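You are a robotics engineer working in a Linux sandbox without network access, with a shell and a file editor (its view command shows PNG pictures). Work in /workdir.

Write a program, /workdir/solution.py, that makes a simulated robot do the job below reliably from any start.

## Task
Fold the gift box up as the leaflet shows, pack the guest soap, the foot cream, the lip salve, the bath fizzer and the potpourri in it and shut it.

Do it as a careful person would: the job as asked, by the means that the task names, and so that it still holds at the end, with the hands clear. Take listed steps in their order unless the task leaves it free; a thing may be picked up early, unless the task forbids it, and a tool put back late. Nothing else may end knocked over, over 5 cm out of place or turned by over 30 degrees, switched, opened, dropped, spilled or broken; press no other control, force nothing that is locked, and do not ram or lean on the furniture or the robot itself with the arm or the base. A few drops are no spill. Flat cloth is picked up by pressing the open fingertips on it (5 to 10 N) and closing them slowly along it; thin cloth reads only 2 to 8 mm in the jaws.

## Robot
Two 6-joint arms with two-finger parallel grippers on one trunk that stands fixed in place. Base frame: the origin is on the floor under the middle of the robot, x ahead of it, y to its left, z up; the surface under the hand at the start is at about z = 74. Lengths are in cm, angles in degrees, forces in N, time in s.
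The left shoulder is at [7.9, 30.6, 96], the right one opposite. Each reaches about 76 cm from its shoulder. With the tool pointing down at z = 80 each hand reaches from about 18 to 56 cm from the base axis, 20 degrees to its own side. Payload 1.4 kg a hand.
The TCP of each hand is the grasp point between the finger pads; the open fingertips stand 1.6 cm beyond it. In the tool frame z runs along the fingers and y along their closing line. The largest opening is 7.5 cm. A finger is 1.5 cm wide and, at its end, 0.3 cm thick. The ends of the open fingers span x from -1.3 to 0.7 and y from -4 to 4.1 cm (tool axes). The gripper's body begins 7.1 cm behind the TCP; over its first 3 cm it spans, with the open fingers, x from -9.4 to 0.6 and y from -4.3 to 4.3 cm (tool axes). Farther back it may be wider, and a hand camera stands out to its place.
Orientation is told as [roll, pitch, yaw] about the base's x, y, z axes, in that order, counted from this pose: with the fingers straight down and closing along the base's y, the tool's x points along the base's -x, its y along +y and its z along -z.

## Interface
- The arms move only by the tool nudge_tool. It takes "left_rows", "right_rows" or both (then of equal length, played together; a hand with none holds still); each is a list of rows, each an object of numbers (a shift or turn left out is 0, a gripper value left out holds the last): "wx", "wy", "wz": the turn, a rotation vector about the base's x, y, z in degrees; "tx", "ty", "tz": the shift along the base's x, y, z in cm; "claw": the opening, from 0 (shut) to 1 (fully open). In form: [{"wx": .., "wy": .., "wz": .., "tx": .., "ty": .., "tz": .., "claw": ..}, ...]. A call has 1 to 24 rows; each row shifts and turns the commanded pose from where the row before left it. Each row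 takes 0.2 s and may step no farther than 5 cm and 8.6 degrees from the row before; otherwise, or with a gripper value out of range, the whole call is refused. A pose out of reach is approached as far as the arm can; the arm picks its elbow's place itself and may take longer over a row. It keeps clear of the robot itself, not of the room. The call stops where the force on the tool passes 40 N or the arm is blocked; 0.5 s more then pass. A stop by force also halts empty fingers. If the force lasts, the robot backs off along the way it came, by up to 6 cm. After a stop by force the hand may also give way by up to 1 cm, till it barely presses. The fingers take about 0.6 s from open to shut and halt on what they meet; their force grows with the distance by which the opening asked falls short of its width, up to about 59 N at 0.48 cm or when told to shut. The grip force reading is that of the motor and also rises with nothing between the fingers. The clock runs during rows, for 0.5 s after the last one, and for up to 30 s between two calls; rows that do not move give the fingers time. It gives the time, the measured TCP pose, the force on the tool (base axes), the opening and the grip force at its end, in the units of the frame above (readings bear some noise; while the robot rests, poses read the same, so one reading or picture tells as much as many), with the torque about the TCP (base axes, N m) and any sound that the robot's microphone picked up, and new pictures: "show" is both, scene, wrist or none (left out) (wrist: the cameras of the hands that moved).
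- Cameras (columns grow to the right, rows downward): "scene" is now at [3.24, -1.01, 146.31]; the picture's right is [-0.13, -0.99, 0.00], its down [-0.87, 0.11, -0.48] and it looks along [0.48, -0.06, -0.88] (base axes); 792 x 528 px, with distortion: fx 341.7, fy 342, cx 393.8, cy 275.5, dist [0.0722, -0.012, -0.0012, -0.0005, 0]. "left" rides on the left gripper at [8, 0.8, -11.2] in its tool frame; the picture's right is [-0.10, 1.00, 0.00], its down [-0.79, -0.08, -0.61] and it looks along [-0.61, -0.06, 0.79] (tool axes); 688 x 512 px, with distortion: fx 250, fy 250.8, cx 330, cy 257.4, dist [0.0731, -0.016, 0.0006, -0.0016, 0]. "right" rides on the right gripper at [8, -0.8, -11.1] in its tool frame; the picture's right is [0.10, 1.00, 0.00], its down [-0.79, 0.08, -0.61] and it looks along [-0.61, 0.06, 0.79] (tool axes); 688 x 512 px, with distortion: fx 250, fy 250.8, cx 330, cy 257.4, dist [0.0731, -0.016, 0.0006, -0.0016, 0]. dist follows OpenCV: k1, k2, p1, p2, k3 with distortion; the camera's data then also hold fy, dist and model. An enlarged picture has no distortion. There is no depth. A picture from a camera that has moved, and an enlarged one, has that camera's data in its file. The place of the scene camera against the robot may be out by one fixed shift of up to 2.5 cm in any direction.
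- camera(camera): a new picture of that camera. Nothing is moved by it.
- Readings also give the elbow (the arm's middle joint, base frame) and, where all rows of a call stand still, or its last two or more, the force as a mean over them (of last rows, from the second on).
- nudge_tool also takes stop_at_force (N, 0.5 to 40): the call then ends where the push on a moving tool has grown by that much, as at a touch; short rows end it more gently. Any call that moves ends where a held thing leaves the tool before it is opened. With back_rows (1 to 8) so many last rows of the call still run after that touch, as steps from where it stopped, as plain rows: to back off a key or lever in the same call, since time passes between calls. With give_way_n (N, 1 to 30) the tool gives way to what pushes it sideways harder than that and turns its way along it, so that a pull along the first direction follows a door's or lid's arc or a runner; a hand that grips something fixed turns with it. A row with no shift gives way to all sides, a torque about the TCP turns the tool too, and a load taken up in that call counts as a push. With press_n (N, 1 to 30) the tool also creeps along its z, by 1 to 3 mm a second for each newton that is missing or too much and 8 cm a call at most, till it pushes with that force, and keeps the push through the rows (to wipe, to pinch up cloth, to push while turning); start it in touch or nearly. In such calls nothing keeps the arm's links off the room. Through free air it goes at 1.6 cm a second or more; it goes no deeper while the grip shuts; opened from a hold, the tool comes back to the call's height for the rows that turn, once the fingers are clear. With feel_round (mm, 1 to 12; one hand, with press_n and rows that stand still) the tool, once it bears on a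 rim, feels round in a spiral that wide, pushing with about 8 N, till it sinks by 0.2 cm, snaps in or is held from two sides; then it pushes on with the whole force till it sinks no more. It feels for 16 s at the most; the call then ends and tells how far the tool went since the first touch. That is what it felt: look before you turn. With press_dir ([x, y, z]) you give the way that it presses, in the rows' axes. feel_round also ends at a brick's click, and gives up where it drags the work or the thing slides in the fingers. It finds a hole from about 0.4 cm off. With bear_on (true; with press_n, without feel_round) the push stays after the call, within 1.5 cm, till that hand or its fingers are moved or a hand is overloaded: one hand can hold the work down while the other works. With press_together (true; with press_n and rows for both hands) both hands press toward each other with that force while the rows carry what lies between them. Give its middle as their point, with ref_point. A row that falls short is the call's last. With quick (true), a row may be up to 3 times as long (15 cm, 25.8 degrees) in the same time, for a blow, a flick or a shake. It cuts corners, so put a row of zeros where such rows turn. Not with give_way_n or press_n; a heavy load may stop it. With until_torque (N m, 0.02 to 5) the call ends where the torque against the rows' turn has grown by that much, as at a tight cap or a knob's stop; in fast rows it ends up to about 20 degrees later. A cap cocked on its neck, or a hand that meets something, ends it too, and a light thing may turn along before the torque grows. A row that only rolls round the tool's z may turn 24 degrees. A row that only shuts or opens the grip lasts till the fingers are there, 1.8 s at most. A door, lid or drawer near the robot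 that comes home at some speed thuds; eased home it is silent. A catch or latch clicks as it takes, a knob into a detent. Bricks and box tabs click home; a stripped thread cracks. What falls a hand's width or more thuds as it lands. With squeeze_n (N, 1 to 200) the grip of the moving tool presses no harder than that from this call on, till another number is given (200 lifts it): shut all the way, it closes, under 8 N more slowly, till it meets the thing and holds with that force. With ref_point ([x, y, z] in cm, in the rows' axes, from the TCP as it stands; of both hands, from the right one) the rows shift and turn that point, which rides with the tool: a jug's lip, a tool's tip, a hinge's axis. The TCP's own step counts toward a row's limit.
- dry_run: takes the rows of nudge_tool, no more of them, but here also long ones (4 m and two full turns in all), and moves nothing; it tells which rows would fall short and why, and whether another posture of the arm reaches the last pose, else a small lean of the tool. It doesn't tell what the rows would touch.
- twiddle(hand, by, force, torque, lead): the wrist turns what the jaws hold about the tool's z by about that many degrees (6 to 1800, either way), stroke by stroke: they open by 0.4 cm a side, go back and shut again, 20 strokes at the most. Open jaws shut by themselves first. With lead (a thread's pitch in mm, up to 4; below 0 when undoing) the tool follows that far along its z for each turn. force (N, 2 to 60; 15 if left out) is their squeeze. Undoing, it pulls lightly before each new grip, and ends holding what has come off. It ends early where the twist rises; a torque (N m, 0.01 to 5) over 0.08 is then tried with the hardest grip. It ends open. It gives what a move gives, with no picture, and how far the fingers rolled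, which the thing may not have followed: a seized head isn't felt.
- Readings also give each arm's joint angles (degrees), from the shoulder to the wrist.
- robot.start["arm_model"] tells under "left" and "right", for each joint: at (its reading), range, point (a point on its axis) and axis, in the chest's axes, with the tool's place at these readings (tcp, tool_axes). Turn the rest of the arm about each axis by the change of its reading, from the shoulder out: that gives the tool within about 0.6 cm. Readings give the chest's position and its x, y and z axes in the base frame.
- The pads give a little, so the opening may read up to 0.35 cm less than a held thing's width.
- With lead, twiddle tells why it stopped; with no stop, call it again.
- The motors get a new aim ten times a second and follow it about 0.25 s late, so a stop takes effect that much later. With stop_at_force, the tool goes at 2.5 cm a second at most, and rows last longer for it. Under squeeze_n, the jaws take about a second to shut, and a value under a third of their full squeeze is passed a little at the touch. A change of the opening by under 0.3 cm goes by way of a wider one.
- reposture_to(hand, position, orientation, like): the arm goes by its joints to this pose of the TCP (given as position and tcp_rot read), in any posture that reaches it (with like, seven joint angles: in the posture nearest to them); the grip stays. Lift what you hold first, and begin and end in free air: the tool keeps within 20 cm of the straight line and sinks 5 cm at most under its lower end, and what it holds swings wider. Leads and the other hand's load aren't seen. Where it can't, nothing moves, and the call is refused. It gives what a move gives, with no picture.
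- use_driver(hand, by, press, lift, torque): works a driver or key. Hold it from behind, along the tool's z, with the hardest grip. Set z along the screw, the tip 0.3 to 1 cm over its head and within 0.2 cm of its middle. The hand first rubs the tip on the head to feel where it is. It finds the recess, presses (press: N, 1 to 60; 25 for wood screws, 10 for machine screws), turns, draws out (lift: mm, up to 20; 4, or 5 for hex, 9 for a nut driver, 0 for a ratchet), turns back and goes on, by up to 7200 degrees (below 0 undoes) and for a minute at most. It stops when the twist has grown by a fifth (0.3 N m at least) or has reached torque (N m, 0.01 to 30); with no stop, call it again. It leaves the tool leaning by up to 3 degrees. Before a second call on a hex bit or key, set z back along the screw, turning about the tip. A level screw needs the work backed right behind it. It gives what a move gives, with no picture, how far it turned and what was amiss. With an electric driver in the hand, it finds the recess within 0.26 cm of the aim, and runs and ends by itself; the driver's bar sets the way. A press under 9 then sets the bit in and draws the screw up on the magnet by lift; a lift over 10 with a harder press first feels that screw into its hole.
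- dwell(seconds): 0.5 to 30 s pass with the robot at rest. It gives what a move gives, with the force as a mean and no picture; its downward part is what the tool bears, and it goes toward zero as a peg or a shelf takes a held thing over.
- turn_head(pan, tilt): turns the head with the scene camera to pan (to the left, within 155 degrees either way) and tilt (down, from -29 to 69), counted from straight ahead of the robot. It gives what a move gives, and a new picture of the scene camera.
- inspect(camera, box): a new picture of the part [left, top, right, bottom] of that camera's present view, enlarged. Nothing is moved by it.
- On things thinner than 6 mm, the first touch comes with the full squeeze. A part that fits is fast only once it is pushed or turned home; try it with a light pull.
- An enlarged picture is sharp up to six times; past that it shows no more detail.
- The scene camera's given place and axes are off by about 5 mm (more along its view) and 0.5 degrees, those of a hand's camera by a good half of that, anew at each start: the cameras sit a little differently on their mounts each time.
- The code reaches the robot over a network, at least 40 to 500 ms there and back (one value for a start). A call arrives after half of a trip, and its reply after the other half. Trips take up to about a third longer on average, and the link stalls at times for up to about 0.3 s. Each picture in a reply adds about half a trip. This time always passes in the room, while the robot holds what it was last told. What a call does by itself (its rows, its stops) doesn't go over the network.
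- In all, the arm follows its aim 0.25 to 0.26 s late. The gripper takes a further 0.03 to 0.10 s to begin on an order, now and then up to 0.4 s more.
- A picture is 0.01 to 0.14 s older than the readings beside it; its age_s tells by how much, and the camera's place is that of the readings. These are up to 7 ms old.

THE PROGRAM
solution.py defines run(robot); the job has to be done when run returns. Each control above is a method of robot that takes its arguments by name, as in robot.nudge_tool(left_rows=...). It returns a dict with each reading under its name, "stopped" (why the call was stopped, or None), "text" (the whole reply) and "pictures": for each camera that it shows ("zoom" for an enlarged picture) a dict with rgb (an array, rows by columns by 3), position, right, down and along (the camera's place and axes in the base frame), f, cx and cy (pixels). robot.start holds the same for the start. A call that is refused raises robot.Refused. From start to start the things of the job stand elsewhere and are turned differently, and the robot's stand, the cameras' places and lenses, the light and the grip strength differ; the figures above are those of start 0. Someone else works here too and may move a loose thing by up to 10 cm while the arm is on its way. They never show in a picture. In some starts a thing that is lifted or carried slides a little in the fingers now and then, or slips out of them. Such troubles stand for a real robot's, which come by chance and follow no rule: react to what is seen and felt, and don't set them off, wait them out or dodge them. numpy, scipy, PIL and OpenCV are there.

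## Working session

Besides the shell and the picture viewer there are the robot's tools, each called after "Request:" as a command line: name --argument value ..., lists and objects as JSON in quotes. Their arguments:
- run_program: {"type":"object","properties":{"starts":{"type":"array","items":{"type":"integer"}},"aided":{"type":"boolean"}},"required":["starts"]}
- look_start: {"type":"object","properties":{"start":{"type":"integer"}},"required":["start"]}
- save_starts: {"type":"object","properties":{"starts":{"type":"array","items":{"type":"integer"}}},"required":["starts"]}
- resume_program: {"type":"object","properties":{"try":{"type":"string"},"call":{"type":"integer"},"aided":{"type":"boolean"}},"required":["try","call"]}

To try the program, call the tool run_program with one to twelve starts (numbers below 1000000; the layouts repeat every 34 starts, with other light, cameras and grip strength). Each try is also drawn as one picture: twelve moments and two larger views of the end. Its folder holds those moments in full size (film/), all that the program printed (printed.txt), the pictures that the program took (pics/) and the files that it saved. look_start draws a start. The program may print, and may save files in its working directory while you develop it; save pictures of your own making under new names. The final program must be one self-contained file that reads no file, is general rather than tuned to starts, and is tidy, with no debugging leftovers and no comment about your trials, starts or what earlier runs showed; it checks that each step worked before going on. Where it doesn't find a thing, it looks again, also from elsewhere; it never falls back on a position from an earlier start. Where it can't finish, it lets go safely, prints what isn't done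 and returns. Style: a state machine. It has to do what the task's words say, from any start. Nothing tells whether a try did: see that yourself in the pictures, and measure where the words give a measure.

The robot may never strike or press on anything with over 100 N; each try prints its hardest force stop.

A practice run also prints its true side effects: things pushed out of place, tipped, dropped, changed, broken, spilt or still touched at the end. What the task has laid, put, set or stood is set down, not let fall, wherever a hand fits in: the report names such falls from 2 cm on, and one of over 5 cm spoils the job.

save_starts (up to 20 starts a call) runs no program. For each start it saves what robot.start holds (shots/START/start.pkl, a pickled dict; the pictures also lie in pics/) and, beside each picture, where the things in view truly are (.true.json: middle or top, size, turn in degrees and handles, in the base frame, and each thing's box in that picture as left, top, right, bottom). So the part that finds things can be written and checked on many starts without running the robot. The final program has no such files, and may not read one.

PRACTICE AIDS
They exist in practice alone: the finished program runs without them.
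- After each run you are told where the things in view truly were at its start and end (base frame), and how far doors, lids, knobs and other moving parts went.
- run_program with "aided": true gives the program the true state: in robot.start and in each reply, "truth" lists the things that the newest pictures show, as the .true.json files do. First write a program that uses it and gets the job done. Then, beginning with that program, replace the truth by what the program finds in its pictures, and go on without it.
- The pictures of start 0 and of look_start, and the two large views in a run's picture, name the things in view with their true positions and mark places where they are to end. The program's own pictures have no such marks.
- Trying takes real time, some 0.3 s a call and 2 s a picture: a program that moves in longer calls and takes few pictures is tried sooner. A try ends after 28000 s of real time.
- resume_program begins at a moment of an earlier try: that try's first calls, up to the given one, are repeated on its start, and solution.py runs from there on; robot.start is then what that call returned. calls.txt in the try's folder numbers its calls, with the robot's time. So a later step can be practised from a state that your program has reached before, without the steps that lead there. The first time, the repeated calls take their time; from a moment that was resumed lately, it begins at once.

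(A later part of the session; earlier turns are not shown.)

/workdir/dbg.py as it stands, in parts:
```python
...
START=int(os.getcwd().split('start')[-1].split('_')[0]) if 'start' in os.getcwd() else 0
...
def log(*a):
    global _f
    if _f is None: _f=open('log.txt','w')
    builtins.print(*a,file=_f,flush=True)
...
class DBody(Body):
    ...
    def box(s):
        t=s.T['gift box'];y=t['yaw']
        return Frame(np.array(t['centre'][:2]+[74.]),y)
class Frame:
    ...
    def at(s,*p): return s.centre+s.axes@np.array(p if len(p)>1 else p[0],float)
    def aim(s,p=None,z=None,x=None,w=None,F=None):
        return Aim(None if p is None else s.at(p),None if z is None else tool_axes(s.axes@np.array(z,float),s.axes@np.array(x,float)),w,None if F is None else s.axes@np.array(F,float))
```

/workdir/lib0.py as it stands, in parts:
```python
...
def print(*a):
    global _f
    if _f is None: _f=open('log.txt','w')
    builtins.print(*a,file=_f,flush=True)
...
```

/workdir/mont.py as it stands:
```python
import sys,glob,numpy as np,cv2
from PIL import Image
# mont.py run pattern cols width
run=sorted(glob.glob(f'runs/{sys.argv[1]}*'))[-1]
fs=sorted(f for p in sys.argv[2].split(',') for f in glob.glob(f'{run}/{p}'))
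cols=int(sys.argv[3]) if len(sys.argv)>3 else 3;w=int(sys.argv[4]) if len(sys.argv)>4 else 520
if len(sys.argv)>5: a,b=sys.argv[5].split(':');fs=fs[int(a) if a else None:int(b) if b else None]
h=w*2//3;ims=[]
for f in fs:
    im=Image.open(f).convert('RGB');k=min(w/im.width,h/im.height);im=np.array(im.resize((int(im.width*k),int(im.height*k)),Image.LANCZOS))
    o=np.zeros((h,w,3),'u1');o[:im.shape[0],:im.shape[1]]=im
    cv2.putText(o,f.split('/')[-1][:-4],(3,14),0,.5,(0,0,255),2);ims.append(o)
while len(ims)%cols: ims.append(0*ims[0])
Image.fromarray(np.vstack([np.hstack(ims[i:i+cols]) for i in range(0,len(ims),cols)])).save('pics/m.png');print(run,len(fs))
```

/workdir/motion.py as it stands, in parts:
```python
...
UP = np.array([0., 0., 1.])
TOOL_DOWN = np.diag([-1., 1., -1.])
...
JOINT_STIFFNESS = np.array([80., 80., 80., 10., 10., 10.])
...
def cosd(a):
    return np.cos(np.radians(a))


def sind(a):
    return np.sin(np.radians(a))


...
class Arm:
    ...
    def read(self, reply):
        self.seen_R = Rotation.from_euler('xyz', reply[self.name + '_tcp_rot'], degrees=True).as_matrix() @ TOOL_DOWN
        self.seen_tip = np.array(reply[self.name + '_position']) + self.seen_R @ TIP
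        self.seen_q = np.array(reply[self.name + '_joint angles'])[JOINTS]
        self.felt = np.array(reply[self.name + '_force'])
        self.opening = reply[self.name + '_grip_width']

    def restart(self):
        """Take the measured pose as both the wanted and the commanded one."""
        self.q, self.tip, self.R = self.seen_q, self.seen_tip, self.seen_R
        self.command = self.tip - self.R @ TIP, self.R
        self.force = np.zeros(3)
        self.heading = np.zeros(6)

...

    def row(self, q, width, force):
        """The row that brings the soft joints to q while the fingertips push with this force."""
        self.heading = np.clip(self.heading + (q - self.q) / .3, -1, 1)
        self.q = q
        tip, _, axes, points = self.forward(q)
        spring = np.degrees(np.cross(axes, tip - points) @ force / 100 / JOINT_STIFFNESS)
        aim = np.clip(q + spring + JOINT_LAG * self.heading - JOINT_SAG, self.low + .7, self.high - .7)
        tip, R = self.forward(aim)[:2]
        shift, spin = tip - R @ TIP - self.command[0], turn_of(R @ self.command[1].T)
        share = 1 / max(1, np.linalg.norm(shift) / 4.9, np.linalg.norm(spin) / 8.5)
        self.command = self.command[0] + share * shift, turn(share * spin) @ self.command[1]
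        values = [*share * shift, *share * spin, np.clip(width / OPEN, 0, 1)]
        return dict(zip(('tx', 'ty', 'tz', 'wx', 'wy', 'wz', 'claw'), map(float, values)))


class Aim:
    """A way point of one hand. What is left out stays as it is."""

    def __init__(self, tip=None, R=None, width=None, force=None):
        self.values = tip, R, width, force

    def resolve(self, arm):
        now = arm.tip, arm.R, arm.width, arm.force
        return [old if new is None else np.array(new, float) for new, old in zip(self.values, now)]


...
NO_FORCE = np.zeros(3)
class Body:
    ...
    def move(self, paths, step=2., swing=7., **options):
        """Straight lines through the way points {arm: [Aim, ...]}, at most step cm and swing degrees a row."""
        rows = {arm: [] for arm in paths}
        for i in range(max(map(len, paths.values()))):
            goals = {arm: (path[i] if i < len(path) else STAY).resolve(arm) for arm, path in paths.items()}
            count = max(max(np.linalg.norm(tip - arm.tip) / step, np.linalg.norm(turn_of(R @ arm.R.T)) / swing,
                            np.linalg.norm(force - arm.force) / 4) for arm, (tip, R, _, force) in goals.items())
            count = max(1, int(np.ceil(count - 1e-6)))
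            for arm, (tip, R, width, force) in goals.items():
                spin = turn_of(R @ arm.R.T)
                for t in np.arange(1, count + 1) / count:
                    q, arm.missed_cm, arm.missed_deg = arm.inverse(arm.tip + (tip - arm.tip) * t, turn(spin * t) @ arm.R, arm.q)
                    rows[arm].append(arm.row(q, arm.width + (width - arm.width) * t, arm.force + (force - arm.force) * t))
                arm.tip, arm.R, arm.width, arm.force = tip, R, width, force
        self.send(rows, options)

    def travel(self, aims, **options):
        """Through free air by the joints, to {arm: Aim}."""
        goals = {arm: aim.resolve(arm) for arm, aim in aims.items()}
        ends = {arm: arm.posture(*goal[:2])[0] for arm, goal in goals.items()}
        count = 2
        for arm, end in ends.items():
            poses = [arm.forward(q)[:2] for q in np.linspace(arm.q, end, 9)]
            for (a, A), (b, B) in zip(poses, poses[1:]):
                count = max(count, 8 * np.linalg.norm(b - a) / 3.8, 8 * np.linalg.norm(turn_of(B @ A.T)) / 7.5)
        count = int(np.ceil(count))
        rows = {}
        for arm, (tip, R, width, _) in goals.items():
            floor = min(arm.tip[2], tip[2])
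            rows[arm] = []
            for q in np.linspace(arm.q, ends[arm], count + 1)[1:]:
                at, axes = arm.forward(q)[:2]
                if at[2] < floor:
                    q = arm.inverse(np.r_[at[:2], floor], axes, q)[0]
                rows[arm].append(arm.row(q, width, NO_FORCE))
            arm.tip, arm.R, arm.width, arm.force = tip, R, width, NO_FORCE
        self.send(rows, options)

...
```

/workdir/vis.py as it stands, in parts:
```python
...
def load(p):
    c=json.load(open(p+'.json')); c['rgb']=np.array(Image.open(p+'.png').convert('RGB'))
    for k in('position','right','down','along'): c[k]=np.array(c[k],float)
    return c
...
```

```bash
cd /workdir && cat runs/016_start1/log.txt | cut -c1-200; ls runs/016_start1; ls runs/008*; nproc; free -g
```

```text
[5] sq r:[-11.1 -5.3 0.5] e[-0.3 -0.3 0.4] r[-1 0 0] F[-1 0 26] w6.9 box[37.1, 1.4, 74.1]5
[6] 20 r:[-10.2 -5.5 1.6] e[-0.2 -0.5 0.1] r[-2 -1 1] F[-6 1 21] w6.5 box[37.1, 1.4, 74.1]5 Ls=31
[7] 40 r:[-9.4 -5.6 2. ] e[-0.2 -0.6 -0.4] r[-2 0 2] F[-7 -1 18] w5.4 box[37.4, 1.5, 74.1]5 Ls=25
[8] open r:[-10.3 -5.3 3.1] e[-0.6 -0.3 0.4] r[-1 2 0] F[6 2 4] w7.4 box[37.3, 1.5, 74.1]5 Ls=23
[9] back r:[-10.4 -4.9 1.1] e[0.1 0.1 0.1] r[0 0 0] F[4 2 -2] w7.5 box[37.3, 1.5, 74.1]5 Ls=23
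[12] sq r:[-10.7 -5.1 0.5] e[-0.2 -0.1 0.4] r[-1 0 0] F[-3 -1 25] w6.6 box[37.3, 1.4, 74.1]5 Ls=23
[13] 20 r:[-9.6 -5.3 1.5] e[-0. -0.3 0.1] r[-2 -1 1] F[-3 0 19] w6.0 box[37.3, 1.4, 74.1]5 Ls=56
[14] 40 r:[-8.7 -5.4 1.9] e[0.1 -0.4 -0.2] r[-1 -1 2] F[-3 0 18] w4.8 box[37.3, 1.4, 74.1]5 Ls=84
[15] open r:[-10.4 -5.2 3.1] e[-0.9 -0.2 0.4] r[-1 3 0] F[4 2 2] w7.4 box[37.5, 1.5, 74.1]5 Ls=40
[16] back r:[-10.3 -4.8 1.1] e[0.1 0.2 0.1] r[1 0 0] F[5 3 -2] w7.5 box[37.5, 1.5, 74.1]5 Ls=40
[18] grip r:[-7.5 -4.1 3.3] e[1.5 0.9 1.2] r[2 -4 0] F[-2 -2 3] w0.2 box[39.8, 2.2, 74.1]5 Ls=76
[19] 110 r:[-6.1 -4.3 3. ] e[1.9 0.7 0.9] r[1 -4 0] F[-2 1 5] w0.2 box[39.8, 2.2, 74.1]5 Ls=106
[20] rel r:[-9.3 -4.9 2.1] e[0.1 0.1 0.1] r[0 0 0] F[3 1 0] w3.0 box[39.8, 2.2, 74.1]4 Ls=53
[21] 130 r:[-6.1 -4.7 2.1] e[1.3 0.3 0.5] r[1 -3 0] F[-5 -1 6] w0.2 box[38.9, 2.4, 74.1]5 Ls=127
[22] rel r:[-8.7 -5.1 1.9] e[-0.1 -0.1 -0.2] r[0 1 0] F[4 2 -2] w3.0 box[38.5, 2.3, 74.1]4 Ls=66
[23] 145 r:[-6.3 -4.7 1.6] e[0.7 0.3 0.3] r[1 -8 -3] F[-5 -1 7] w0.2 MISS[31 72 58 86 48 -65] box[38.7, 2.4, 74.2]1 Ls=138 Lfe=-3 Lbe=-2
[24] rel r:[-8.4 -5. 2. ] e[-0.2 0. -0. ] r[0 1 0] F[3 1 -2] w3.0 box[38.6, 2.3, 74.1]4 Ls=79 Lfe=-1 Lbe=-1
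calls.txt
film
film.png
log.txt
pics
printed.txt
solution.py
runs/008_start111:
calls.txt
film
film.png
log.txt
pics
printed.txt
solution.py

runs/008_start43:
calls.txt
film
film.png
log.txt
pics
printed.txt
solution.py

runs/008_start77:
calls.txt
film
film.png
log.txt
pics
printed.txt
solution.py

runs/008_start9:
calls.txt
film
film.png
log.txt
pics
printed.txt
solution.py
2
               total        used        free      shared  buff/cache   available
Mem:               3           0           3           0           0           3
Swap:              0           0           0
```

```bash
cd /workdir && python3 -c "
import json
for t in json.load(open('shots/1/pics/000_scene.true.json'))['things']: print(t)
" | cut -c1-400; ls runs/001*/pics | head -40; tail -4 runs/016_start1/log.txt | cut -c1-150; for d in runs/017* runs/018* runs/019*; do echo $d; cut -c1-170 $d/log.txt | tail -14; done
```

```text
{'name': 'gift box', 'centre': [37.3, 1.4, 74.1], 'size': [17.3, 18.3, 0.3], 'yaw': 5.0, 'tilt': 0, 'foot_top_z': [74.0, 74.3], 'box': [364, 207, 447, 280]}
{'name': 'guest soap', 'centre': [28.0, -28.6, 75.0], 'size': [5.8, 4.0, 2.0], 'yaw': 35.0, 'tilt': 0, 'foot_top_z': [74.0, 76.0], 'box': [525, 280, 560, 313]}
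{'name': 'gift box inside', 'top': [37.3, 1.6, 74.3], 'size': [14.6, 14.6], 'yaw': 5.0}
{'name': 'foot cream', 'centre': [46.4, -26.6, 75.0], 'size': [7.8, 3.0, 2.0], 'yaw': -51.0, 'tilt': 0, 'foot_top_z': [74.0, 76.0], 'box': [513, 205, 551, 235]}
{'name': 'lip salve', 'centre': [44.1, -41.9, 74.8], 'size': [4.2, 4.2, 1.7], 'yaw': 8.0, 'tilt': 0, 'foot_top_z': [74.0, 75.7], 'box': [589, 226, 613, 246]}
{'name': 'bath fizzer', 'centre': [41.1, 45.9, 75.0], 'size': [4.8, 4.8, 2.0], 'yaw': -169.0, 'tilt': 0, 'foot_top_z': [74.0, 76.0], 'box': [207, 190, 232, 212]}
{'name': 'potpourri', 'centre': [58.6, 37.3, 75.0], 'size': [5.0, 4.5, 2.0], 'yaw': 101.0, 'tilt': 0, 'foot_top_z': [74.0, 76.0], 'box': [263, 136, 287, 157]}
{'name': 'gift box lid flap', 'centre': [34.3, 35.0, 74.1], 'handles': [[34.2, 36.4, 74.1]], 'moves': 'turns', 'axis': [1.0, 0.09, 0.0], 'pivot': [34.5, 32.9, 74.1], 'now': 0.0, 'shut_open': [90.0, 0.0], 'box': [243, 206, 275, 266]}
{'name': 'gift box lid', 'centre': [35.3, 24.3, 74.1], 'moves': 'turns', 'axis': [1.0, 0.09, 0.0], 'pivot': [36.0, 15.6, 74.1], 'now': 0.0, 'shut_open': [90.0, 0.0], 'box': [261, 204, 348, 272]}
{'name': 'gift box right lid wing', 'centre': [45.4, 25.5, 74.1], 'handles': [[46.8, 26.8, 74.1]], 'moves': 'turns', 'axis': [0.09, -1.0, 0.0], 'pivot': [43.4, 25.0, 74.1], 'now': 0.0, 'shut_open': [90.0, 0.0], 'box': [278, 189, 345, 208]}
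{'name': 'gift box left lid wing', 'centre': [25.1, 23.7, 74.1], 'handles': [[23.5, 24.8, 74.1]], 'moves': 'turns', 'axis': [-0.09, 1.0, 0.0], 'pivot': [27.1, 23.6, 74.1], 'now': 0.0, 'shut_open': [90.0, 0.0], 'box': [265, 268, 338, 289]}
{'name': 'gift box inner wall', 'centre': [38.8, -15.9, 74.1], 'handles': [[38.9, -17.7, 74.1]], 'moves': 'turns', 'axis': [-1.0, -0.09, 0.0], 'pivot': [38.6, -13.4, 74.1], 'now': 0.0, 'shut_open': [90.0, 0.0], 'box': [470, 213, 496, 279]}
{'name': 'gift box back wall', 'centre': [36.2, 13.1, 74.1], 'moves': 'turns', 'axis': [1.0, 0.09, 0.0], 'pivot': [36.5, 10.6, 74.1], 'now': -0.0, 'shut_open': [90.0, 0.0], 'box': [340, 206, 370, 275]}
{'name': 'gift box left front ear', 'centre': [27.1, -11.2, 74.1], 'handles': [[28.4, -13.4, 74.1]], 'moves': 'turns', 'axis': [-1.0, -0.09, 0.0], 'pivot': [26.8, -8.3, 74.1], 'now': -0.0, 'shut_open': [90.0, 0.0], 'box': [446, 280, 473, 301]}
{'name': 'gift box wall top', 'centre': [38.5, -13.1, 74.1], 'moves': 'turns', 'axis': [-1.0, -0.09, 0.0], 'pivot': [38.5, -12.8, 74.1], 'now': -0.0, 'shut_open': [90.0, 0.0], 'box': [468, 213, 473, 279]}
{'name': 'gift box right back ear', 'centre': [47.4, 14.1, 74.1], 'handles': [[46.8, 16.2, 74.1]], 'moves': 'turns', 'axis': [1.0, 0.09, 0.0], 'pivot': [47.7, 11.2, 74.1], 'now': 0.0, 'shut_open': [90.0, 0.0], 'box': [347, 189, 372, 207]}
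000_left.json
000_left.png
000_right.json
000_right.png
000_scene.json
000_scene.png
001_zoom.json
001_zoom.png
002_zoom.json
002_zoom.png
003_zoom.json
003_zoom.png
004_zoom.json
004_zoom.png
005_zoom.json
005_zoom.png
006_zoom.json
006_zoom.png
007_zoom.json
007_zoom.png
[21] 130 r:[-6.1 -4.7 2.1] e[1.3 0.3 0.5] r[1 -3 0] F[-5 -1 6] w0.2 box[38.9, 2.4, 74.1]5 Ls=127
[22] rel r:[-8.7 -5.1 1.9] e[-0.1 -0.1 -0.2] r[0 1 0] F[4 2 -2] w3.0 box[38.5, 2.3, 74.1]4 Ls=66
[23] 145 r:[-6.3 -4.7 1.6] e[0.7 0.3 0.3] r[1 -8 -3] F[-5 -1 7] w0.2 MISS[31 72 58 86 48 -65] box[38.7, 2.4, 74.2]1 Ls=138 Lfe=-3 Lbe=-2
[24] rel r:[-8.4 -5. 2. ] e[-0.2 0. -0. ] r[0 1 0] F[3 1 -2] w3.0 box[38.6, 2.3, 74.1]4 Ls=79 Lfe=-1 Lbe=-1
runs/017_start1
[13] 20 l:[10. 4.3 1.4] e[-0.8 0.3 0.1] r[0 3 0] F[4 -1 22] w5.3 box[37.5, 1.4, 74.1]5 Rs=22
[14] 30 l:[9.5 4.2 1.8] e[-1.1 0.2 0.1] r[0 3 1] F[2 0 25] w5.2 box[37.5, 1.4, 74.1]5 Rs=32
[16] back l:[11.9 4. 1.2] e[-0.1 -0. 0.2] r[0 0 0] F[-9 3 1] w7.4 box[37.5, 1.4, 74.1]5 Rs=11
[23] 40 l:[9.9 4.1 2.1] e[-3.1 0.1 -0.4] r[1 6 0] F[6 -2 -2] w0.0 box[38.5, 1.2, 74.1]6 Rs=6
[25] 60 l:[6. 4. 3.6] e[-5.7 0. -0. ] r[1 11 -1] F[-2 1 -2] w0.0 box[38.5, 1.2, 74.1]6 Rs=6
[27] 80 l:[7.3 4.4 3.4] e[-2.7 0.4 -0.8] r[2 6 0] F[6 -2 -2] w0.0 box[38.5, 1.2, 74.1]6 Rs=6
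[29] 100 l:[3.8 4.9 2.7] e[-4.6 0.9 -1.6] r[3 10 0] F[-1 0 -2] w0.0 box[38.5, 1.2, 74.1]6 Rs=6
[31] 120 l:[4.9 4.7 2.7] e[-2.2 0.7 -1.1] r[2 4 0] F[4 -3 -1] w0.0 box[38.5, 1.2, 74.1]6 Rs=6
[33] 140 l:[4.5 4.7 1.8] e[-1.5 0.7 -1.1] r[2 3 0] F[4 -3 -3] w0.0 box[38.5, 1.2, 74.1]6 Rs=6
[35] 155 l:[5. 4.2 1.4] e[-0.4 0.2 -0.6] r[0 1 0] F[3 -1 -1] w0.0 box[38.5, 1.2, 74.1]6 Rs=6
[37] 170 l:[5. 4.2 1. ] e[-0.2 0.2 0. ] r[1 1 0] F[1 1 5] w0.0 box[38.5, 1.2, 74.1]6 Rs=6
[39] 180 l:[4.9 4.3 0.8] e[-0.2 0.3 0.5] r[1 1 0] F[2 1 17] w0.0 box[38.5, 1.2, 74.1]6 Rs=6
[41] rel box[38.5, 1.2, 74.1]6 Rs=6
[42] wait box[38.5, 1.2, 74.1]6 Rs=6
runs/017_start35
lev -10 -9.7 0.48
lev -6 -6.0 0.25
lev -2 -2.3 -0.02
lev 2 1.2 0.26
lev 6 4.9 0.49
lev -10 -9.3 0.48
lev 6 4.7 0.45
r0 -1.8123604221762395
[12] sq l:[-0.2 32.7 -0.2] e[-0.2 -0.1 -0.4] r[-1 0 0] F[0 0 19] w6.7 box[37.3, 1.5, 74.2]5
[13] 20 l:[-0.2 31.3 0.6] e[-0.2 -0.7 -0.8] r[-3 1 1] F[1 2 15] w4.8 box[37.3, 1.6, 74.2]5 flap=4
[14] 30 l:[-0.3 30.2 0.3] e[-0.3 -1.4 -1.5] r[-5 0 2] F[-5 2 16] w2.4 box[37.3, 1.9, 74.2]5 flap=4
[16] back l:[-0.2 32.6 0.9] e[-0.2 -0.1 -0.1] r[0 0 0] F[-2 -1 2] w7.5 box[37.3, 1.9, 74.2]5 flap=4
runs/018_start1
[5] r:[-10.9 -3.1 4.7] e[-0.3 -0.1 0.3] r[-1 0 0] F[-5 -3 1] w0.0 l:[3. -0.1 0.5] e[-0. -0.1 0.1] r[1 0 1] F[-2 1 20] w0.0 box[38.7, 2.3, 74.1]4 Ls=74 Lfe=-1 Lbe=-1
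[7] 90 F=5.0 r:[-5. -2.2 5.9] e[4.1 0.8 1.3] r[2 -9 -1] F[-5 -4 0] w0.0 box[38.7, 2.3, 74.1]4 Ls=75 Lfe=-1
[9] 110 F=1.4 r:[-5.2 -2.7 5.2] e[2.5 0.3 0.8] r[1 -6 0] F[-1 -2 1] w0.0 box[38.7, 2.3, 74.1]4 Ls=73 Lfe=-1
[11] 130 F=3.7 r:[-5.3 -3. 3.9] e[1.3 -0. 0.2] r[0 -3 0] F[-4 -3 1] w0.0 box[38.7, 2.3, 74.1]4 Ls=73 Lfe=-1
[13] 145 F=1.9 r:[-5. -3.2 2.8] e[0.8 -0.2 -0.1] r[0 -2 0] F[-3 -2 0] w0.0 box[38.7, 2.3, 74.1]4 Ls=73 Lfe=-1
[15] 160 F=2.3 r:[-5.1 -3.2 1.8] e[0.2 -0.2 -0.1] r[0 -1 0] F[-4 -2 1] w0.0 box[38.7, 2.3, 74.1]4 Ls=73 Lfe=-1
[17] 170 F=0.7 r:[-5.2 -3.3 1.1] e[-0.1 -0.3 -0.2] r[0 0 0] F[-2 -2 0] w0.0 box[38.7, 2.3, 74.1]4 Ls=73 Lfe=-1
[19] 180 F=2.4 r:[-5.2 -3.1 0.7] e[-0.1 -0.1 0.1] r[0 0 0] F[-1 0 2] w0.0 box[38.7, 2.3, 74.1]4 Ls=73 Lfe=-1
[20] 25N r:[-5.6 -3.4 0.3] e[-0.5 -0.4 -0.3] r[-1 0 0] F[0 1 23] w0.0 box[38.7, 2.3, 74.1]4 Ls=73 Lfe=-1
[21] rel box[38.7, 2.3, 74.1]4 Ls=64 Lfe=-1 Lbe=-1
[22] wait box[38.7, 2.3, 74.1]4 Ls=63 Lfe=-1 Lbe=-1
runs/019_start1
[5] r:[-11. -3.1 4.1] e[-0.4 -0.1 0.2] r[-1 0 0] F[-5 -5 1] w0.0 l:[2.9 -0.1 0.5] e[-0.1 -0.1 0.1] r[1 0 1] F[-2 1 19] w0.0 box[38.7, 2.3, 74.1]4 Ls=74 Lfe=-1 Lbe=-1
[6] 90 r:[-10. -3.2 4.3] e[-0.9 -0.2 0.2] r[-1 1 0] F[-4 -1 0] w0.0 box[38.7, 2.3, 74.1]4 Ls=84 Lfe=-1 Lbe=-1
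[7] 110 r:[-9. -3.2 4.3] e[-1.1 -0.2 0.4] r[-1 1 0] F[-5 -3 1] w0.0 box[38.7, 2.3, 74.1]4 Ls=96 Lfe=-1 Lbe=-1
[8] 130 r:[-8.2 -3.2 3.8] e[-1.3 -0.2 0.5] r[0 2 0] F[-3 1 2] w0.0 box[38.7, 2.3, 74.1]4 Ls=107 Lfe=-1 Lbe=-1
[9] 145 r:[-7.6 -3.2 3.3] e[-1.4 -0.2 0.7] r[0 2 0] F[-5 -2 3] w0.0 box[38.7, 2.3, 74.1]4 Ls=119 Lfe=-1 Lbe=-1
[10] 160 r:[-7. -3.2 2.8] e[-1.2 -0.2 0.9] r[0 2 0] F[-6 -3 6] w0.0 box[38.7, 2.3, 74.1]4 Ls=135 Lfe=-1 Lbe=-1
[11] 170 r:[-7. -3.2 2.6] e[-1.4 -0.2 1.4] r[0 2 0] F[-6 -4 8] w0.0 box[38.7, 2.3, 74.1]4 Ls=136 Lfe=-2 Lbe=-2
[12] 180 r:[-7.2 -3.2 2.3] e[-1.6 -0.2 1.7] r[0 3 0] F[-6 -2 10] w0.0 box[38.7, 2.3, 74.1]4 Ls=136 Lfe=-3 Lbe=-3
[13] 3N r:[-7.2 -3.1 2.2] e[-1.6 -0.1 1.6] r[0 3 0] F[-7 -4 15] w0.0 box[38.7, 2.3, 74.1]4 Ls=138 Lfe=-6 Lbe=-6
[14] 6N r:[-8.3 -3.6 1.2] e[-2.8 -0.6 0.6] r[-1 5 0] F[-3 0 11] w0.0 box[38.7, 2.3, 74.1]4 Ls=134 Lfe=-1 Lbe=-1
[15] 10N r:[-8.4 -3.6 1.2] e[-2.8 -0.6 0.6] r[-1 6 0] F[-4 0 14] w0.0 box[38.7, 2.3, 74.1]4 Ls=134 Lfe=-1 Lbe=-1
  !! 16 {'stopped': 'stopped in row 3 (right hand): the force on the tool passed its limit at 40 N (the readings are from after the stop); the commanded pose is now the m
TROUBLE stopped in row 3 (right hand): the force on the tool passed its limit at 40 N (the readings are from after the stop); the commanded pose is now the measured one
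```

```bash
cd /workdir && ls -d runs/001*; python3 mont.py 001 'pics/00[1-4]_zoom.png' 2 700
```

```text
runs/001_start0
runs/001_start0 4
```

View /workdir/pics/m.png

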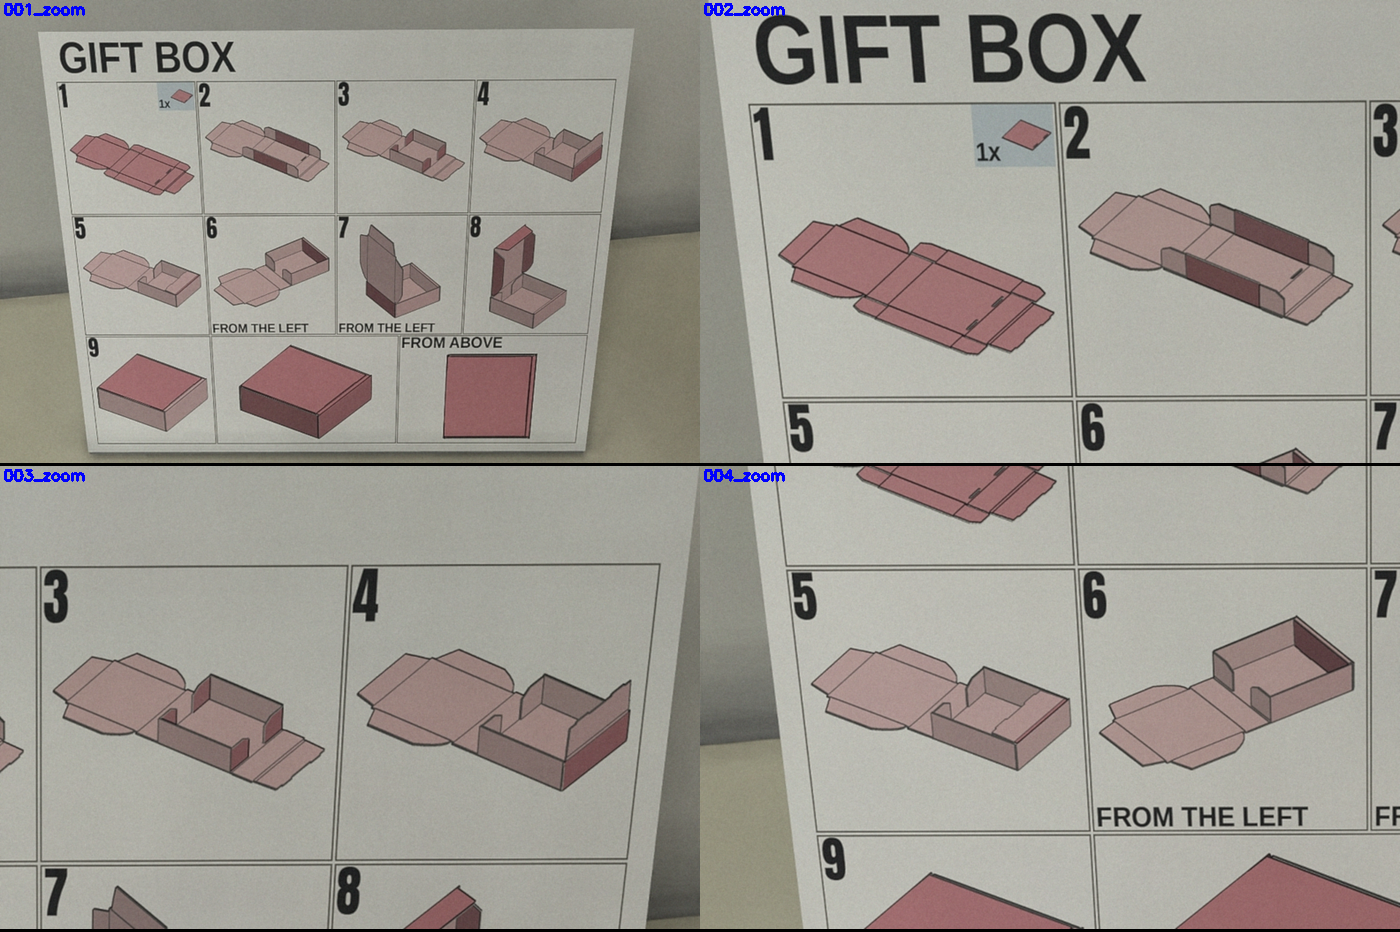

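```bash
cd /workdir && python3 - <<'E'
s=open('motion.py').read()
s=s.replace("self.force = np.zeros(3)\n        self.heading","self.load = np.zeros(6)\n        self.heading")
s=s.replace('''    def row(self, q, width, force):
        """The row that brings the soft joints to q while the fingertips push with this force."""''','''    def row(self, q, width, load):
        """The row that brings the soft joints to q while the fingertips exert this force (N) and moment (N cm)."""''')
s=s.replace("spring = np.degrees(np.cross(axes, tip - points) @ force / 100 / JOINT_STIFFNESS)","spring = np.degrees((np.cross(axes, tip - points) @ load[:3] + axes @ load[3:]) / 100 / JOINT_STIFFNESS)")
s=s.replace('''    def __init__(self, tip=None, R=None, width=None, force=None):
        self.values = tip, R, width, force
''','''    def __init__(self, tip=None, R=None, width=None, force=None, lever=(0, 0, 0)):
        self.values = tip, R, width, None if force is None else np.r_[force, np.cross(lever, force)]
''')
s=s.replace("now = arm.tip, arm.R, arm.width, arm.force","now = arm.tip, arm.R, arm.width, arm.load")
s=s.replace("np.linalg.norm(force - arm.force) / 4) for arm, (tip, R, _, force)","np.linalg.norm((load - arm.load)[:3]) / 4) for arm, (tip, R, _, load)")
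s=s.replace("for arm, (tip, R, width, force) in goals","for arm, (tip, R, width, load) in goals")
s=s.replace("arm.force + (force - arm.force) * t","arm.load + (load - arm.load) * t")
s=s.replace("arm.tip, arm.R, arm.width, arm.force = tip, R, width, force","arm.tip, arm.R, arm.width, arm.load = tip, R, width, load")
s=s.replace("arm.row(q, width, NO_FORCE)","arm.row(q, width, np.zeros(6))")
s=s.replace("arm.tip, arm.R, arm.width, arm.force = tip, R, width, NO_FORCE","arm.tip, arm.R, arm.width, arm.load = tip, R, width, np.zeros(6)")
open('motion.py','w').write(s)
s=open('dbg.py').read()
s=s.replace("w=None,F=None):","w=None,F=None,lever=(0,0,0)):").replace("s.axes@np.array(F,float))","s.axes@np.array(F,float),s.axes@np.array(lever,float))")
open('dbg.py','w').write(s)
E
grep -n "force" motion.py
cat > bite.py <<'E'
from dbg import *
class Crease:
    def __init__(s,b,arm,f,out,cam,H,L,name=None):
        s.b,s.arm,s.f,s.L,s.name=b,arm,f,L,name
        s.out,s.cam,s.H=[np.array(v,float) for v in(out,cam,H)];s.err=0
    def P(s,roll,g,d,dz=0,N=None):
        r=roll+s.err
        line=s.out*cosd(roll)+UP*sind(roll)
        return s.f.aim(s.H-s.out*d+line*g/2+UP*dz,s.out*sind(r)-UP*cosd(r),s.cam,g,None if N is None else -N*UP,-line*g/2*np.clip((roll+2)/4,0,1))
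    def span(s,roll,d,h=0):
        return d*cosd(roll)+np.sqrt(max(0,s.L**2-(h+d*sind(roll))**2))
    def seen(s):
        y=s.f.axes.T@s.arm.seen_R[:,1];y=y*np.sign(y@s.out)
        return np.degrees(np.arcsin(y[2])),s.arm.seen_tip[2]-74
    def st(s,t): s.b.st(t,[s.arm],s.f)
    def level(s,W,d):
        b,arm,P=s.b,s.arm,s.P
        b.move({arm:[P(-9,W,d,1.8)]})
        b.move({arm:[P(-9,W,d,.9),P(-9,W,d,.9,7)]},step=.4);r1,z1=s.seen()
        b.move({arm:[P(-2,W,d,0,7),P(5,W,d,0,7)]});r2,z2=s.seen()
        k=np.radians(W/2);r0=(r1+r2)/2-(z2-z1)/2/k;z0=z2-k*(r2-r0)
        s.err=r0+2.3;s.H[2]=z0+.15
        log(f'  level err {s.err:.1f} z0 {z0:.2f}')
    def release(s,roll,g,d,N):
        P=s.P
        s.b.move({s.arm:[P(roll,min(7.5,g+.6),d,0,N),P(roll/2,7.5,d,0,N),P(3,7.5,d,0,N),P(3,7.5,d,0,0),P(3,7.5,d,.6,0)]},step=.7)
    def first(s,N=20,slide=.8,top=40,pre=-3,gap=.5,lev=True,**o):
        b,arm,P,L=s.b,s.arm,s.P,s.L
        W=min(7.5,L+2.4);d=W-L-gap
        b.travel({arm:P(-9,W,d,6)})
        if lev: s.level(W,d)
        d1=W-1-L
        b.move({arm:[P(pre,W,d,0,7),P(pre,W,d,0,N),P(pre,W-.5,d,0,N),P(pre,W-1,d1,0,N)]+
            [P(r,s.span(r,e),e,0,N) for r in np.linspace(0,top,9) for e in [d1-slide*min(1,(r-pre)/25)]]},**o)
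        s.st('bite1')
        s.release(top,arm.opening,d1-slide,N)
    def second(s,a0,N=18,top=42):
        b,arm,P,L=s.b,s.arm,s.P,s.L
        d=6.9-L*cosd(a0);h=L*sind(a0+4)
        b.move({arm:[P(2,7.5,d,.6),P(2,7.5,d,0,0),P(2,7.5,d,0,N)]},step=.4)
        b.move({arm:[P(r,s.span(r,d,h)-.1,d,0,N) for r in np.linspace(2,top,7)]});s.st('bite2')
        g=d*cosd(top)+.2
        b.move({arm:[P(top,g,d,0,N)]},step=.3);s.st('closed')
        s.release(top,g,d,N);s.st('rest')
    def third(s,N=14):
        b,arm,P,L=s.b,s.arm,s.P,s.L
        d=5.2
        b.move({arm:[P(2,7.5,d,.6),P(2,7.5,d,0,0),P(2,7.5,d,0,N)]},step=.5)
        def Q(a,rho=3.):
            x,z=d+rho*cosd(a),rho*sind(a);return P(np.degrees(np.arctan2(z,x)),np.hypot(x,z),d,0,N)
        b.move({arm:[P(15,7.2,d,0,N),Q(90),Q(110),Q(130),Q(150)]});s.st('150')
        b.move({arm:[Q(165),Q(180)]});s.st('180')
        b.move({arm:[Q(150),Q(130),Q(110),Q(90),P(15,7.5,d,0,N),P(3,7.5,d,0,N),P(3,7.5,d,0,0),P(3,7.5,d,1,0)]});s.st('rest')
E
cat > solution.py <<'E'
import sys; sys.path.insert(0,'/workdir')
from bite import *
def run(robot):
    b=DBody(robot);v=START//34
    park=lambda a:Aim([28,36*a.side,94],TOOL_DOWN)
    b.travel({a:park(a) for a in b.arms})
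    N,slide=[(21,.8),(16,.8),(21,.4)][v]
    log('N,slide',N,slide)
    for arm,name,out,cam,H,L in [(b.right,'left side',[-1,0,0],[0,-1,0],[-8.66,-4,.3],5.14),(b.left,'right side',[1,0,0],[0,1,0],[8.66,4,.3],5.14),
            (b.left,'right lid wing',[1,0,0],[0,1,0],[8.2,24,.3],4.3),(b.left,'left lid wing',[-1,0,0],[0,1,0],[-8.2,23,.3],4.3),(b.left,'lid flap',[0,1,0],[-1,0,0],[0,31.57,.3],4.18)]:
        try:
            c=Crease(b,arm,b.box(),out,cam,H,L);c.first(N,slide)
            a=b.T[name]['now'];log(name,a)
            if a>12:
                c.f=b.box();c.second(a)
                if L<5 and b.T[name]['now']>55: c.f=b.box();c.third()
        except Trouble as e: b.st('TROUBLE')
        b.move({arm:[Aim(width=7.5),Aim(arm.tip+7*UP)]})
        if arm is b.right: b.travel({arm:park(arm)})
E
```

```text
71:        self.felt = np.array(reply[self.name + '_force'])
114:        """The row that brings the soft joints to q while the fingertips exert this force (N) and moment (N cm)."""
131:    def __init__(self, tip=None, R=None, width=None, force=None, lever=(0, 0, 0)):
132:        self.values = tip, R, width, None if force is None else np.r_[force, np.cross(lever, force)]
```

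Request:
run_program --starts '[1,35,69]' --aided true

```text
start 1: the program ran to its end; ended at 96 s after 38 calls; force stops 1, the hardest at 40 N; side effects: none; picture: runs/023_start1/film.png
truly, at the start (base frame, cm): gift box middle [37.3, 1.4, 74.1], turned 5.0 degrees; guest soap middle [28.0, -28.6, 75.0], turned 35.0 degrees; gift box inside top [37.3, 1.6, 74.3], turned 5.0 degrees; foot cream middle [46.4, -26.6, 75.0], turned -51.0 degrees; lip salve middle [44.1, -41.9, 74.8], turned 8.0 degrees; bath fizzer middle [41.1, 45.9, 75.0], turned -169.0 degrees; potpourri middle [58.6, 37.3, 75.0], turned 101.0 degrees; gift box lid flap middle [34.3, 35.0, 74.1], turned to 0.0 degrees (shut 90.0, open 0.0); gift box lid middle [35.3, 24.3, 74.1], turned to 0.0 degrees (shut 90.0, open 0.0); gift box right lid wing middle [45.4, 25.5, 74.1], turned to 0.0 degrees (shut 90.0, open 0.0); gift box left lid wing middle [25.1, 23.7, 74.1], turned to 0.0 degrees (shut 90.0, open 0.0); gift box inner wall middle [38.8, -15.9, 74.1], turned to 0.0 degrees (shut 90.0, open 0.0); gift box back wall middle [36.2, 13.1, 74.1], turned to -0.0 degrees (shut 90.0, open 0.0); gift box left front ear middle [27.1, -11.2, 74.1], turned to -0.0 degrees (shut 90.0, open 0.0); gift box wall top middle [38.5, -13.1, 74.1], turned to -0.0 degrees (shut 90.0, open 0.0); gift box right back ear middle [47.4, 14.1, 74.1], turned to 0.0 degrees (shut 90.0, open 0.0)
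truly, at the end (base frame, cm): gift box middle [38.6, 1.9, 74.2], turned 6.0 degrees; guest soap middle [28.0, -28.6, 75.0], turned 35.0 degrees; gift box inside top [38.6, 2.0, 74.3], turned 6.0 degrees; foot cream middle [46.4, -26.6, 75.0], turned -51.0 degrees; lip salve middle [44.1, -41.9, 74.8], turned 8.0 degrees; bath fizzer middle [41.1, 45.9, 75.0], turned -169.0 degrees; potpourri middle [58.6, 37.3, 75.0], turned 101.0 degrees; gift box lid flap middle [35.3, 35.4, 74.2], turned to 0.2 degrees (shut 90.0, open 0.0); gift box lid middle [36.3, 24.7, 74.1], turned to 0.1 degrees (shut 90.0, open 0.0); gift box left lid wing middle [26.2, 24.0, 74.2], turned to 1.1 degrees (shut 90.0, open 0.0); gift box right lid wing middle [46.4, 26.0, 74.2], turned to 0.5 degrees (shut 90.0, open 0.0); gift box back wall middle [37.4, 13.5, 74.2], turned to -0.1 degrees (shut 90.0, open 0.0); gift box left back ear middle [26.4, 12.4, 75.0], turned to -0.0 degrees (shut 90.0, open 0.0); gift box right back ear middle [48.6, 14.6, 74.2], turned to 0.2 degrees (shut 90.0, open 0.0); gift box inner wall middle [40.3, -15.5, 74.2], turned to -0.0 degrees (shut 90.0, open 0.0); gift box left front ear middle [28.7, -10.9, 75.0], turned to 0.0 degrees (shut 90.0, open 0.0)
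truly, parts that move: gift box lid flap turns from 90 (shut) to 0 (open) degrees: 0 at the start, 0 to 0.2 on the way, 0.2 at the end; gift box lid turns from 90 (shut) to 0 (open) degrees: 0 at the start, 0 to 0.1 on the way, 0.1 at the end; gift box right lid wing turns from 90 (shut) to 0 (open) degrees: 0 at the start, 0 to 0.5 on the way, 0.5 at the end; gift box left lid wing turns from 90 (shut) to 0 (open) degrees: 0 at the start, 0 to 1.1 on the way, 1.1 at the end; gift box inner wall turns from 90 (shut) to 0 (open) degrees: 0 at the start, 0 to 0 on the way, -0 at the end; gift box back wall turns from 90 (shut) to 0 (open) degrees: -0 at the start, -0.2 to -0 on the way, -0.1 at the end; gift box left front ear turns from 90 (shut) to 0 (open) degrees: -0 at the start, -0 to -0 on the way, 0 at the end; gift box wall top turns from 90 (shut) to 0 (open) degrees: -0 at the start, -0 to -0 on the way, -0 at the end

start 35: the program ran to its end; ended at 78 s after 33 calls; force stops 1, the hardest at 40 N; side effects: none; picture: runs/023_start35/film.png
truly, at the start (base frame, cm): gift box middle [37.3, 1.4, 74.1], turned 5.0 degrees; guest soap middle [28.0, -28.6, 75.0], turned 35.0 degrees; gift box inside top [37.3, 1.6, 74.3], turned 5.0 degrees; foot cream middle [46.4, -26.6, 75.0], turned -51.0 degrees; lip salve middle [44.1, -41.9, 74.8], turned 8.0 degrees; bath fizzer middle [41.1, 45.9, 75.0], turned -169.0 degrees; potpourri middle [58.6, 37.3, 75.0], turned 101.0 degrees; gift box lid flap middle [34.3, 35.0, 74.1], turned to 0.0 degrees (shut 90.0, open 0.0); gift box lid middle [35.3, 24.3, 74.1], turned to 0.0 degrees (shut 90.0, open 0.0); gift box right lid wing middle [45.4, 25.5, 74.1], turned to 0.0 degrees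 (shut 90.0, open 0.0); gift box left lid wing middle [25.1, 23.7, 74.1], turned to 0.0 degrees (shut 90.0, open 0.0); gift box inner wall middle [38.8, -15.9, 74.1], turned to 0.0 degrees (shut 90.0, open 0.0); gift box back wall middle [36.2, 13.1, 74.1], turned to -0.0 degrees (shut 90.0, open 0.0); gift box left front ear middle [27.1, -11.2, 74.1], turned to -0.0 degrees (shut 90.0, open 0.0); gift box right back ear middle [47.4, 14.1, 74.1], turned to 0.0 degrees (shut 90.0, open 0.0); gift box wall top middle [38.5, -13.1, 74.1], turned to -0.0 degrees (shut 90.0, open 0.0)
truly, at the end (base frame, cm): gift box middle [37.6, 1.7, 74.1], turned 5.0 degrees; guest soap middle [28.0, -28.6, 75.0], turned 35.0 degrees; gift box inside top [37.6, 1.8, 74.3], turned 5.0 degrees; foot cream middle [46.4, -26.6, 75.0], turned -51.0 degrees; lip salve middle [44.1, -41.9, 74.8], turned 8.0 degrees; bath fizzer middle [41.1, 45.9, 75.0], turned -169.0 degrees; potpourri middle [58.6, 37.3, 75.0], turned 101.0 degrees; gift box lid flap middle [34.4, 35.2, 74.2], turned to 0.1 degrees (shut 90.0, open 0.0); gift box lid middle [35.5, 24.5, 74.1], turned to -0.0 degrees (shut 90.0, open 0.0); gift box right lid wing middle [45.6, 25.8, 74.2], turned to 0.3 degrees (shut 90.0, open 0.0); gift box left lid wing middle [25.3, 23.9, 74.2], turned to 0.1 degrees (shut 90.0, open 0.0); gift box back wall middle [36.5, 13.4, 74.1], turned to -0.0 degrees (shut 90.0, open 0.0); gift box right back ear middle [47.7, 14.4, 74.2], turned to 0.1 degrees (shut 90.0, open 0.0); gift box left back ear middle [25.4, 12.2, 74.2], turned to 0.0 degrees (shut 90.0, open 0.0); gift box inner wall middle [39.3, -15.7, 74.2], turned to -0.0 degrees (shut 90.0, open 0.0); gift box left front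 ear middle [27.6, -11.1, 74.2], turned to 0.1 degrees (shut 90.0, open 0.0)
truly, parts that move: gift box lid flap turns from 90 (shut) to 0 (open) degrees: 0 at the start, 0 to 0.1 on the way, 0.1 at the end; gift box lid turns from 90 (shut) to 0 (open) degrees: 0 at the start, 0 to 0.1 on the way, -0 at the end; gift box right lid wing turns from 90 (shut) to 0 (open) degrees: 0 at the start, 0 to 0.3 on the way, 0.3 at the end; gift box left lid wing turns from 90 (shut) to 0 (open) degrees: 0 at the start, 0 to 0.1 on the way, 0.1 at the end; gift box inner wall turns from 90 (shut) to 0 (open) degrees: 0 at the start, 0 to 0 on the way, -0 at the end; gift box back wall turns from 90 (shut) to 0 (open) degrees: -0 at the start, -0.1 to -0 on the way, -0 at the end; gift box left front ear turns from 90 (shut) to 0 (open) degrees: -0 at the start, -0 to 0.1 on the way, 0.1 at the end; gift box right back ear turns from 90 (shut) to 0 (open) degrees: 0 at the start, 0 to 0.1 on the way, 0.1 at the end

start 69: the program ran to its end; ended at 94 s after 41 calls; force stops 0; side effects: none; picture: runs/023_start69/film.png
truly, at the start (base frame, cm): gift box middle [37.3, 1.4, 74.1], turned 5.0 degrees; guest soap middle [28.0, -28.6, 75.0], turned 35.0 degrees; gift box inside top [37.3, 1.6, 74.3], turned 5.0 degrees; foot cream middle [46.4, -26.6, 75.0], turned -51.0 degrees; lip salve middle [44.1, -41.9, 74.8], turned 8.0 degrees; bath fizzer middle [41.1, 45.9, 75.0], turned -169.0 degrees; potpourri middle [58.6, 37.3, 75.0], turned 101.0 degrees; gift box left front ear middle [27.1, -11.2, 74.1], turned to -0.0 degrees (shut 90.0, open 0.0); gift box inner wall middle [38.8, -15.9, 74.1], turned to 0.0 degrees (shut 90.0, open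 0.0); gift box wall top middle [38.5, -13.1, 74.1], turned to -0.0 degrees (shut 90.0, open 0.0); gift box back wall middle [36.2, 13.1, 74.1], turned to -0.0 degrees (shut 90.0, open 0.0); gift box left back ear middle [25.1, 12.1, 74.1], turned to 0.0 degrees (shut 90.0, open 0.0); gift box front wall middle [38.3, -10.2, 74.1], turned to -0.0 degrees (shut 90.0, open 0.0); gift box lid middle [35.3, 24.3, 74.1], turned to 0.0 degrees (shut 90.0, open 0.0); gift box left lid wing middle [25.1, 23.7, 74.1], turned to 0.0 degrees (shut 90.0, open 0.0); gift box left side middle [26.1, 0.5, 74.1], turned to 0.0 degrees (shut 90.0, open 0.0)
truly, at the end (base frame, cm): gift box middle [37.5, -1.2, 74.1], turned 4.0 degrees; guest soap middle [28.0, -28.6, 75.0], turned 35.0 degrees; gift box inside top [37.5, -1.1, 74.3], turned 4.0 degrees; foot cream middle [46.4, -26.6, 75.0], turned -51.0 degrees; lip salve middle [44.1, -41.9, 74.8], turned 8.0 degrees; bath fizzer middle [41.1, 45.9, 75.0], turned -169.0 degrees; potpourri middle [58.6, 37.3, 75.0], turned 101.0 degrees; gift box lid flap middle [35.1, 32.2, 75.0], turned to 23.6 degrees (shut 90.0, open 0.0); gift box lid middle [35.8, 21.6, 74.1], turned to 0.0 degrees (shut 90.0, open 0.0); gift box left lid wing middle [25.6, 21.2, 74.2], turned to 0.3 degrees (shut 90.0, open 0.0); gift box right lid wing middle [46.0, 22.7, 74.2], turned to 0.4 degrees (shut 90.0, open 0.0); gift box back wall middle [36.7, 10.4, 74.1], turned to -0.0 degrees (shut 90.0, open 0.0); gift box left back ear middle [25.5, 9.6, 74.2], turned to 0.2 degrees (shut 90.0, open 0.0); gift box right back ear middle [47.8, 11.2, 74.2], turned to 0.2 degrees (shut 90.0, open 0.0); gift box inner wall middle [38.8, -18.7, 74.2], turned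 to 0.0 degrees (shut 90.0, open 0.0); gift box left front ear middle [27.2, -13.8, 74.2], turned to 0.3 degrees (shut 90.0, open 0.0)
truly, parts that move: gift box left front ear turns from 90 (shut) to 0 (open) degrees: -0 at the start, -0 to 0.4 on the way, 0.3 at the end; gift box inner wall turns from 90 (shut) to 0 (open) degrees: 0 at the start, 0 to 0 on the way, 0 at the end; gift box wall top turns from 90 (shut) to 0 (open) degrees: -0 at the start, -0 to -0 on the way, -0 at the end; gift box back wall turns from 90 (shut) to 0 (open) degrees: -0 at the start, -0.1 to 0.1 on the way, -0 at the end; gift box left back ear turns from 90 (shut) to 0 (open) degrees: 0 at the start, 0 to 0.2 on the way, 0.2 at the end; gift box front wall turns from 90 (shut) to 0 (open) degrees: -0 at the start, -0 to 0.1 on the way, 0.1 at the end; gift box lid turns from 90 (shut) to 0 (open) degrees: 0 at the start, -0.1 to 0.1 on the way, 0 at the end; gift box left lid wing turns from 90 (shut) to 0 (open) degrees: 0 at the start, -0.1 to 0.3 on the way, 0.3 at the end
```

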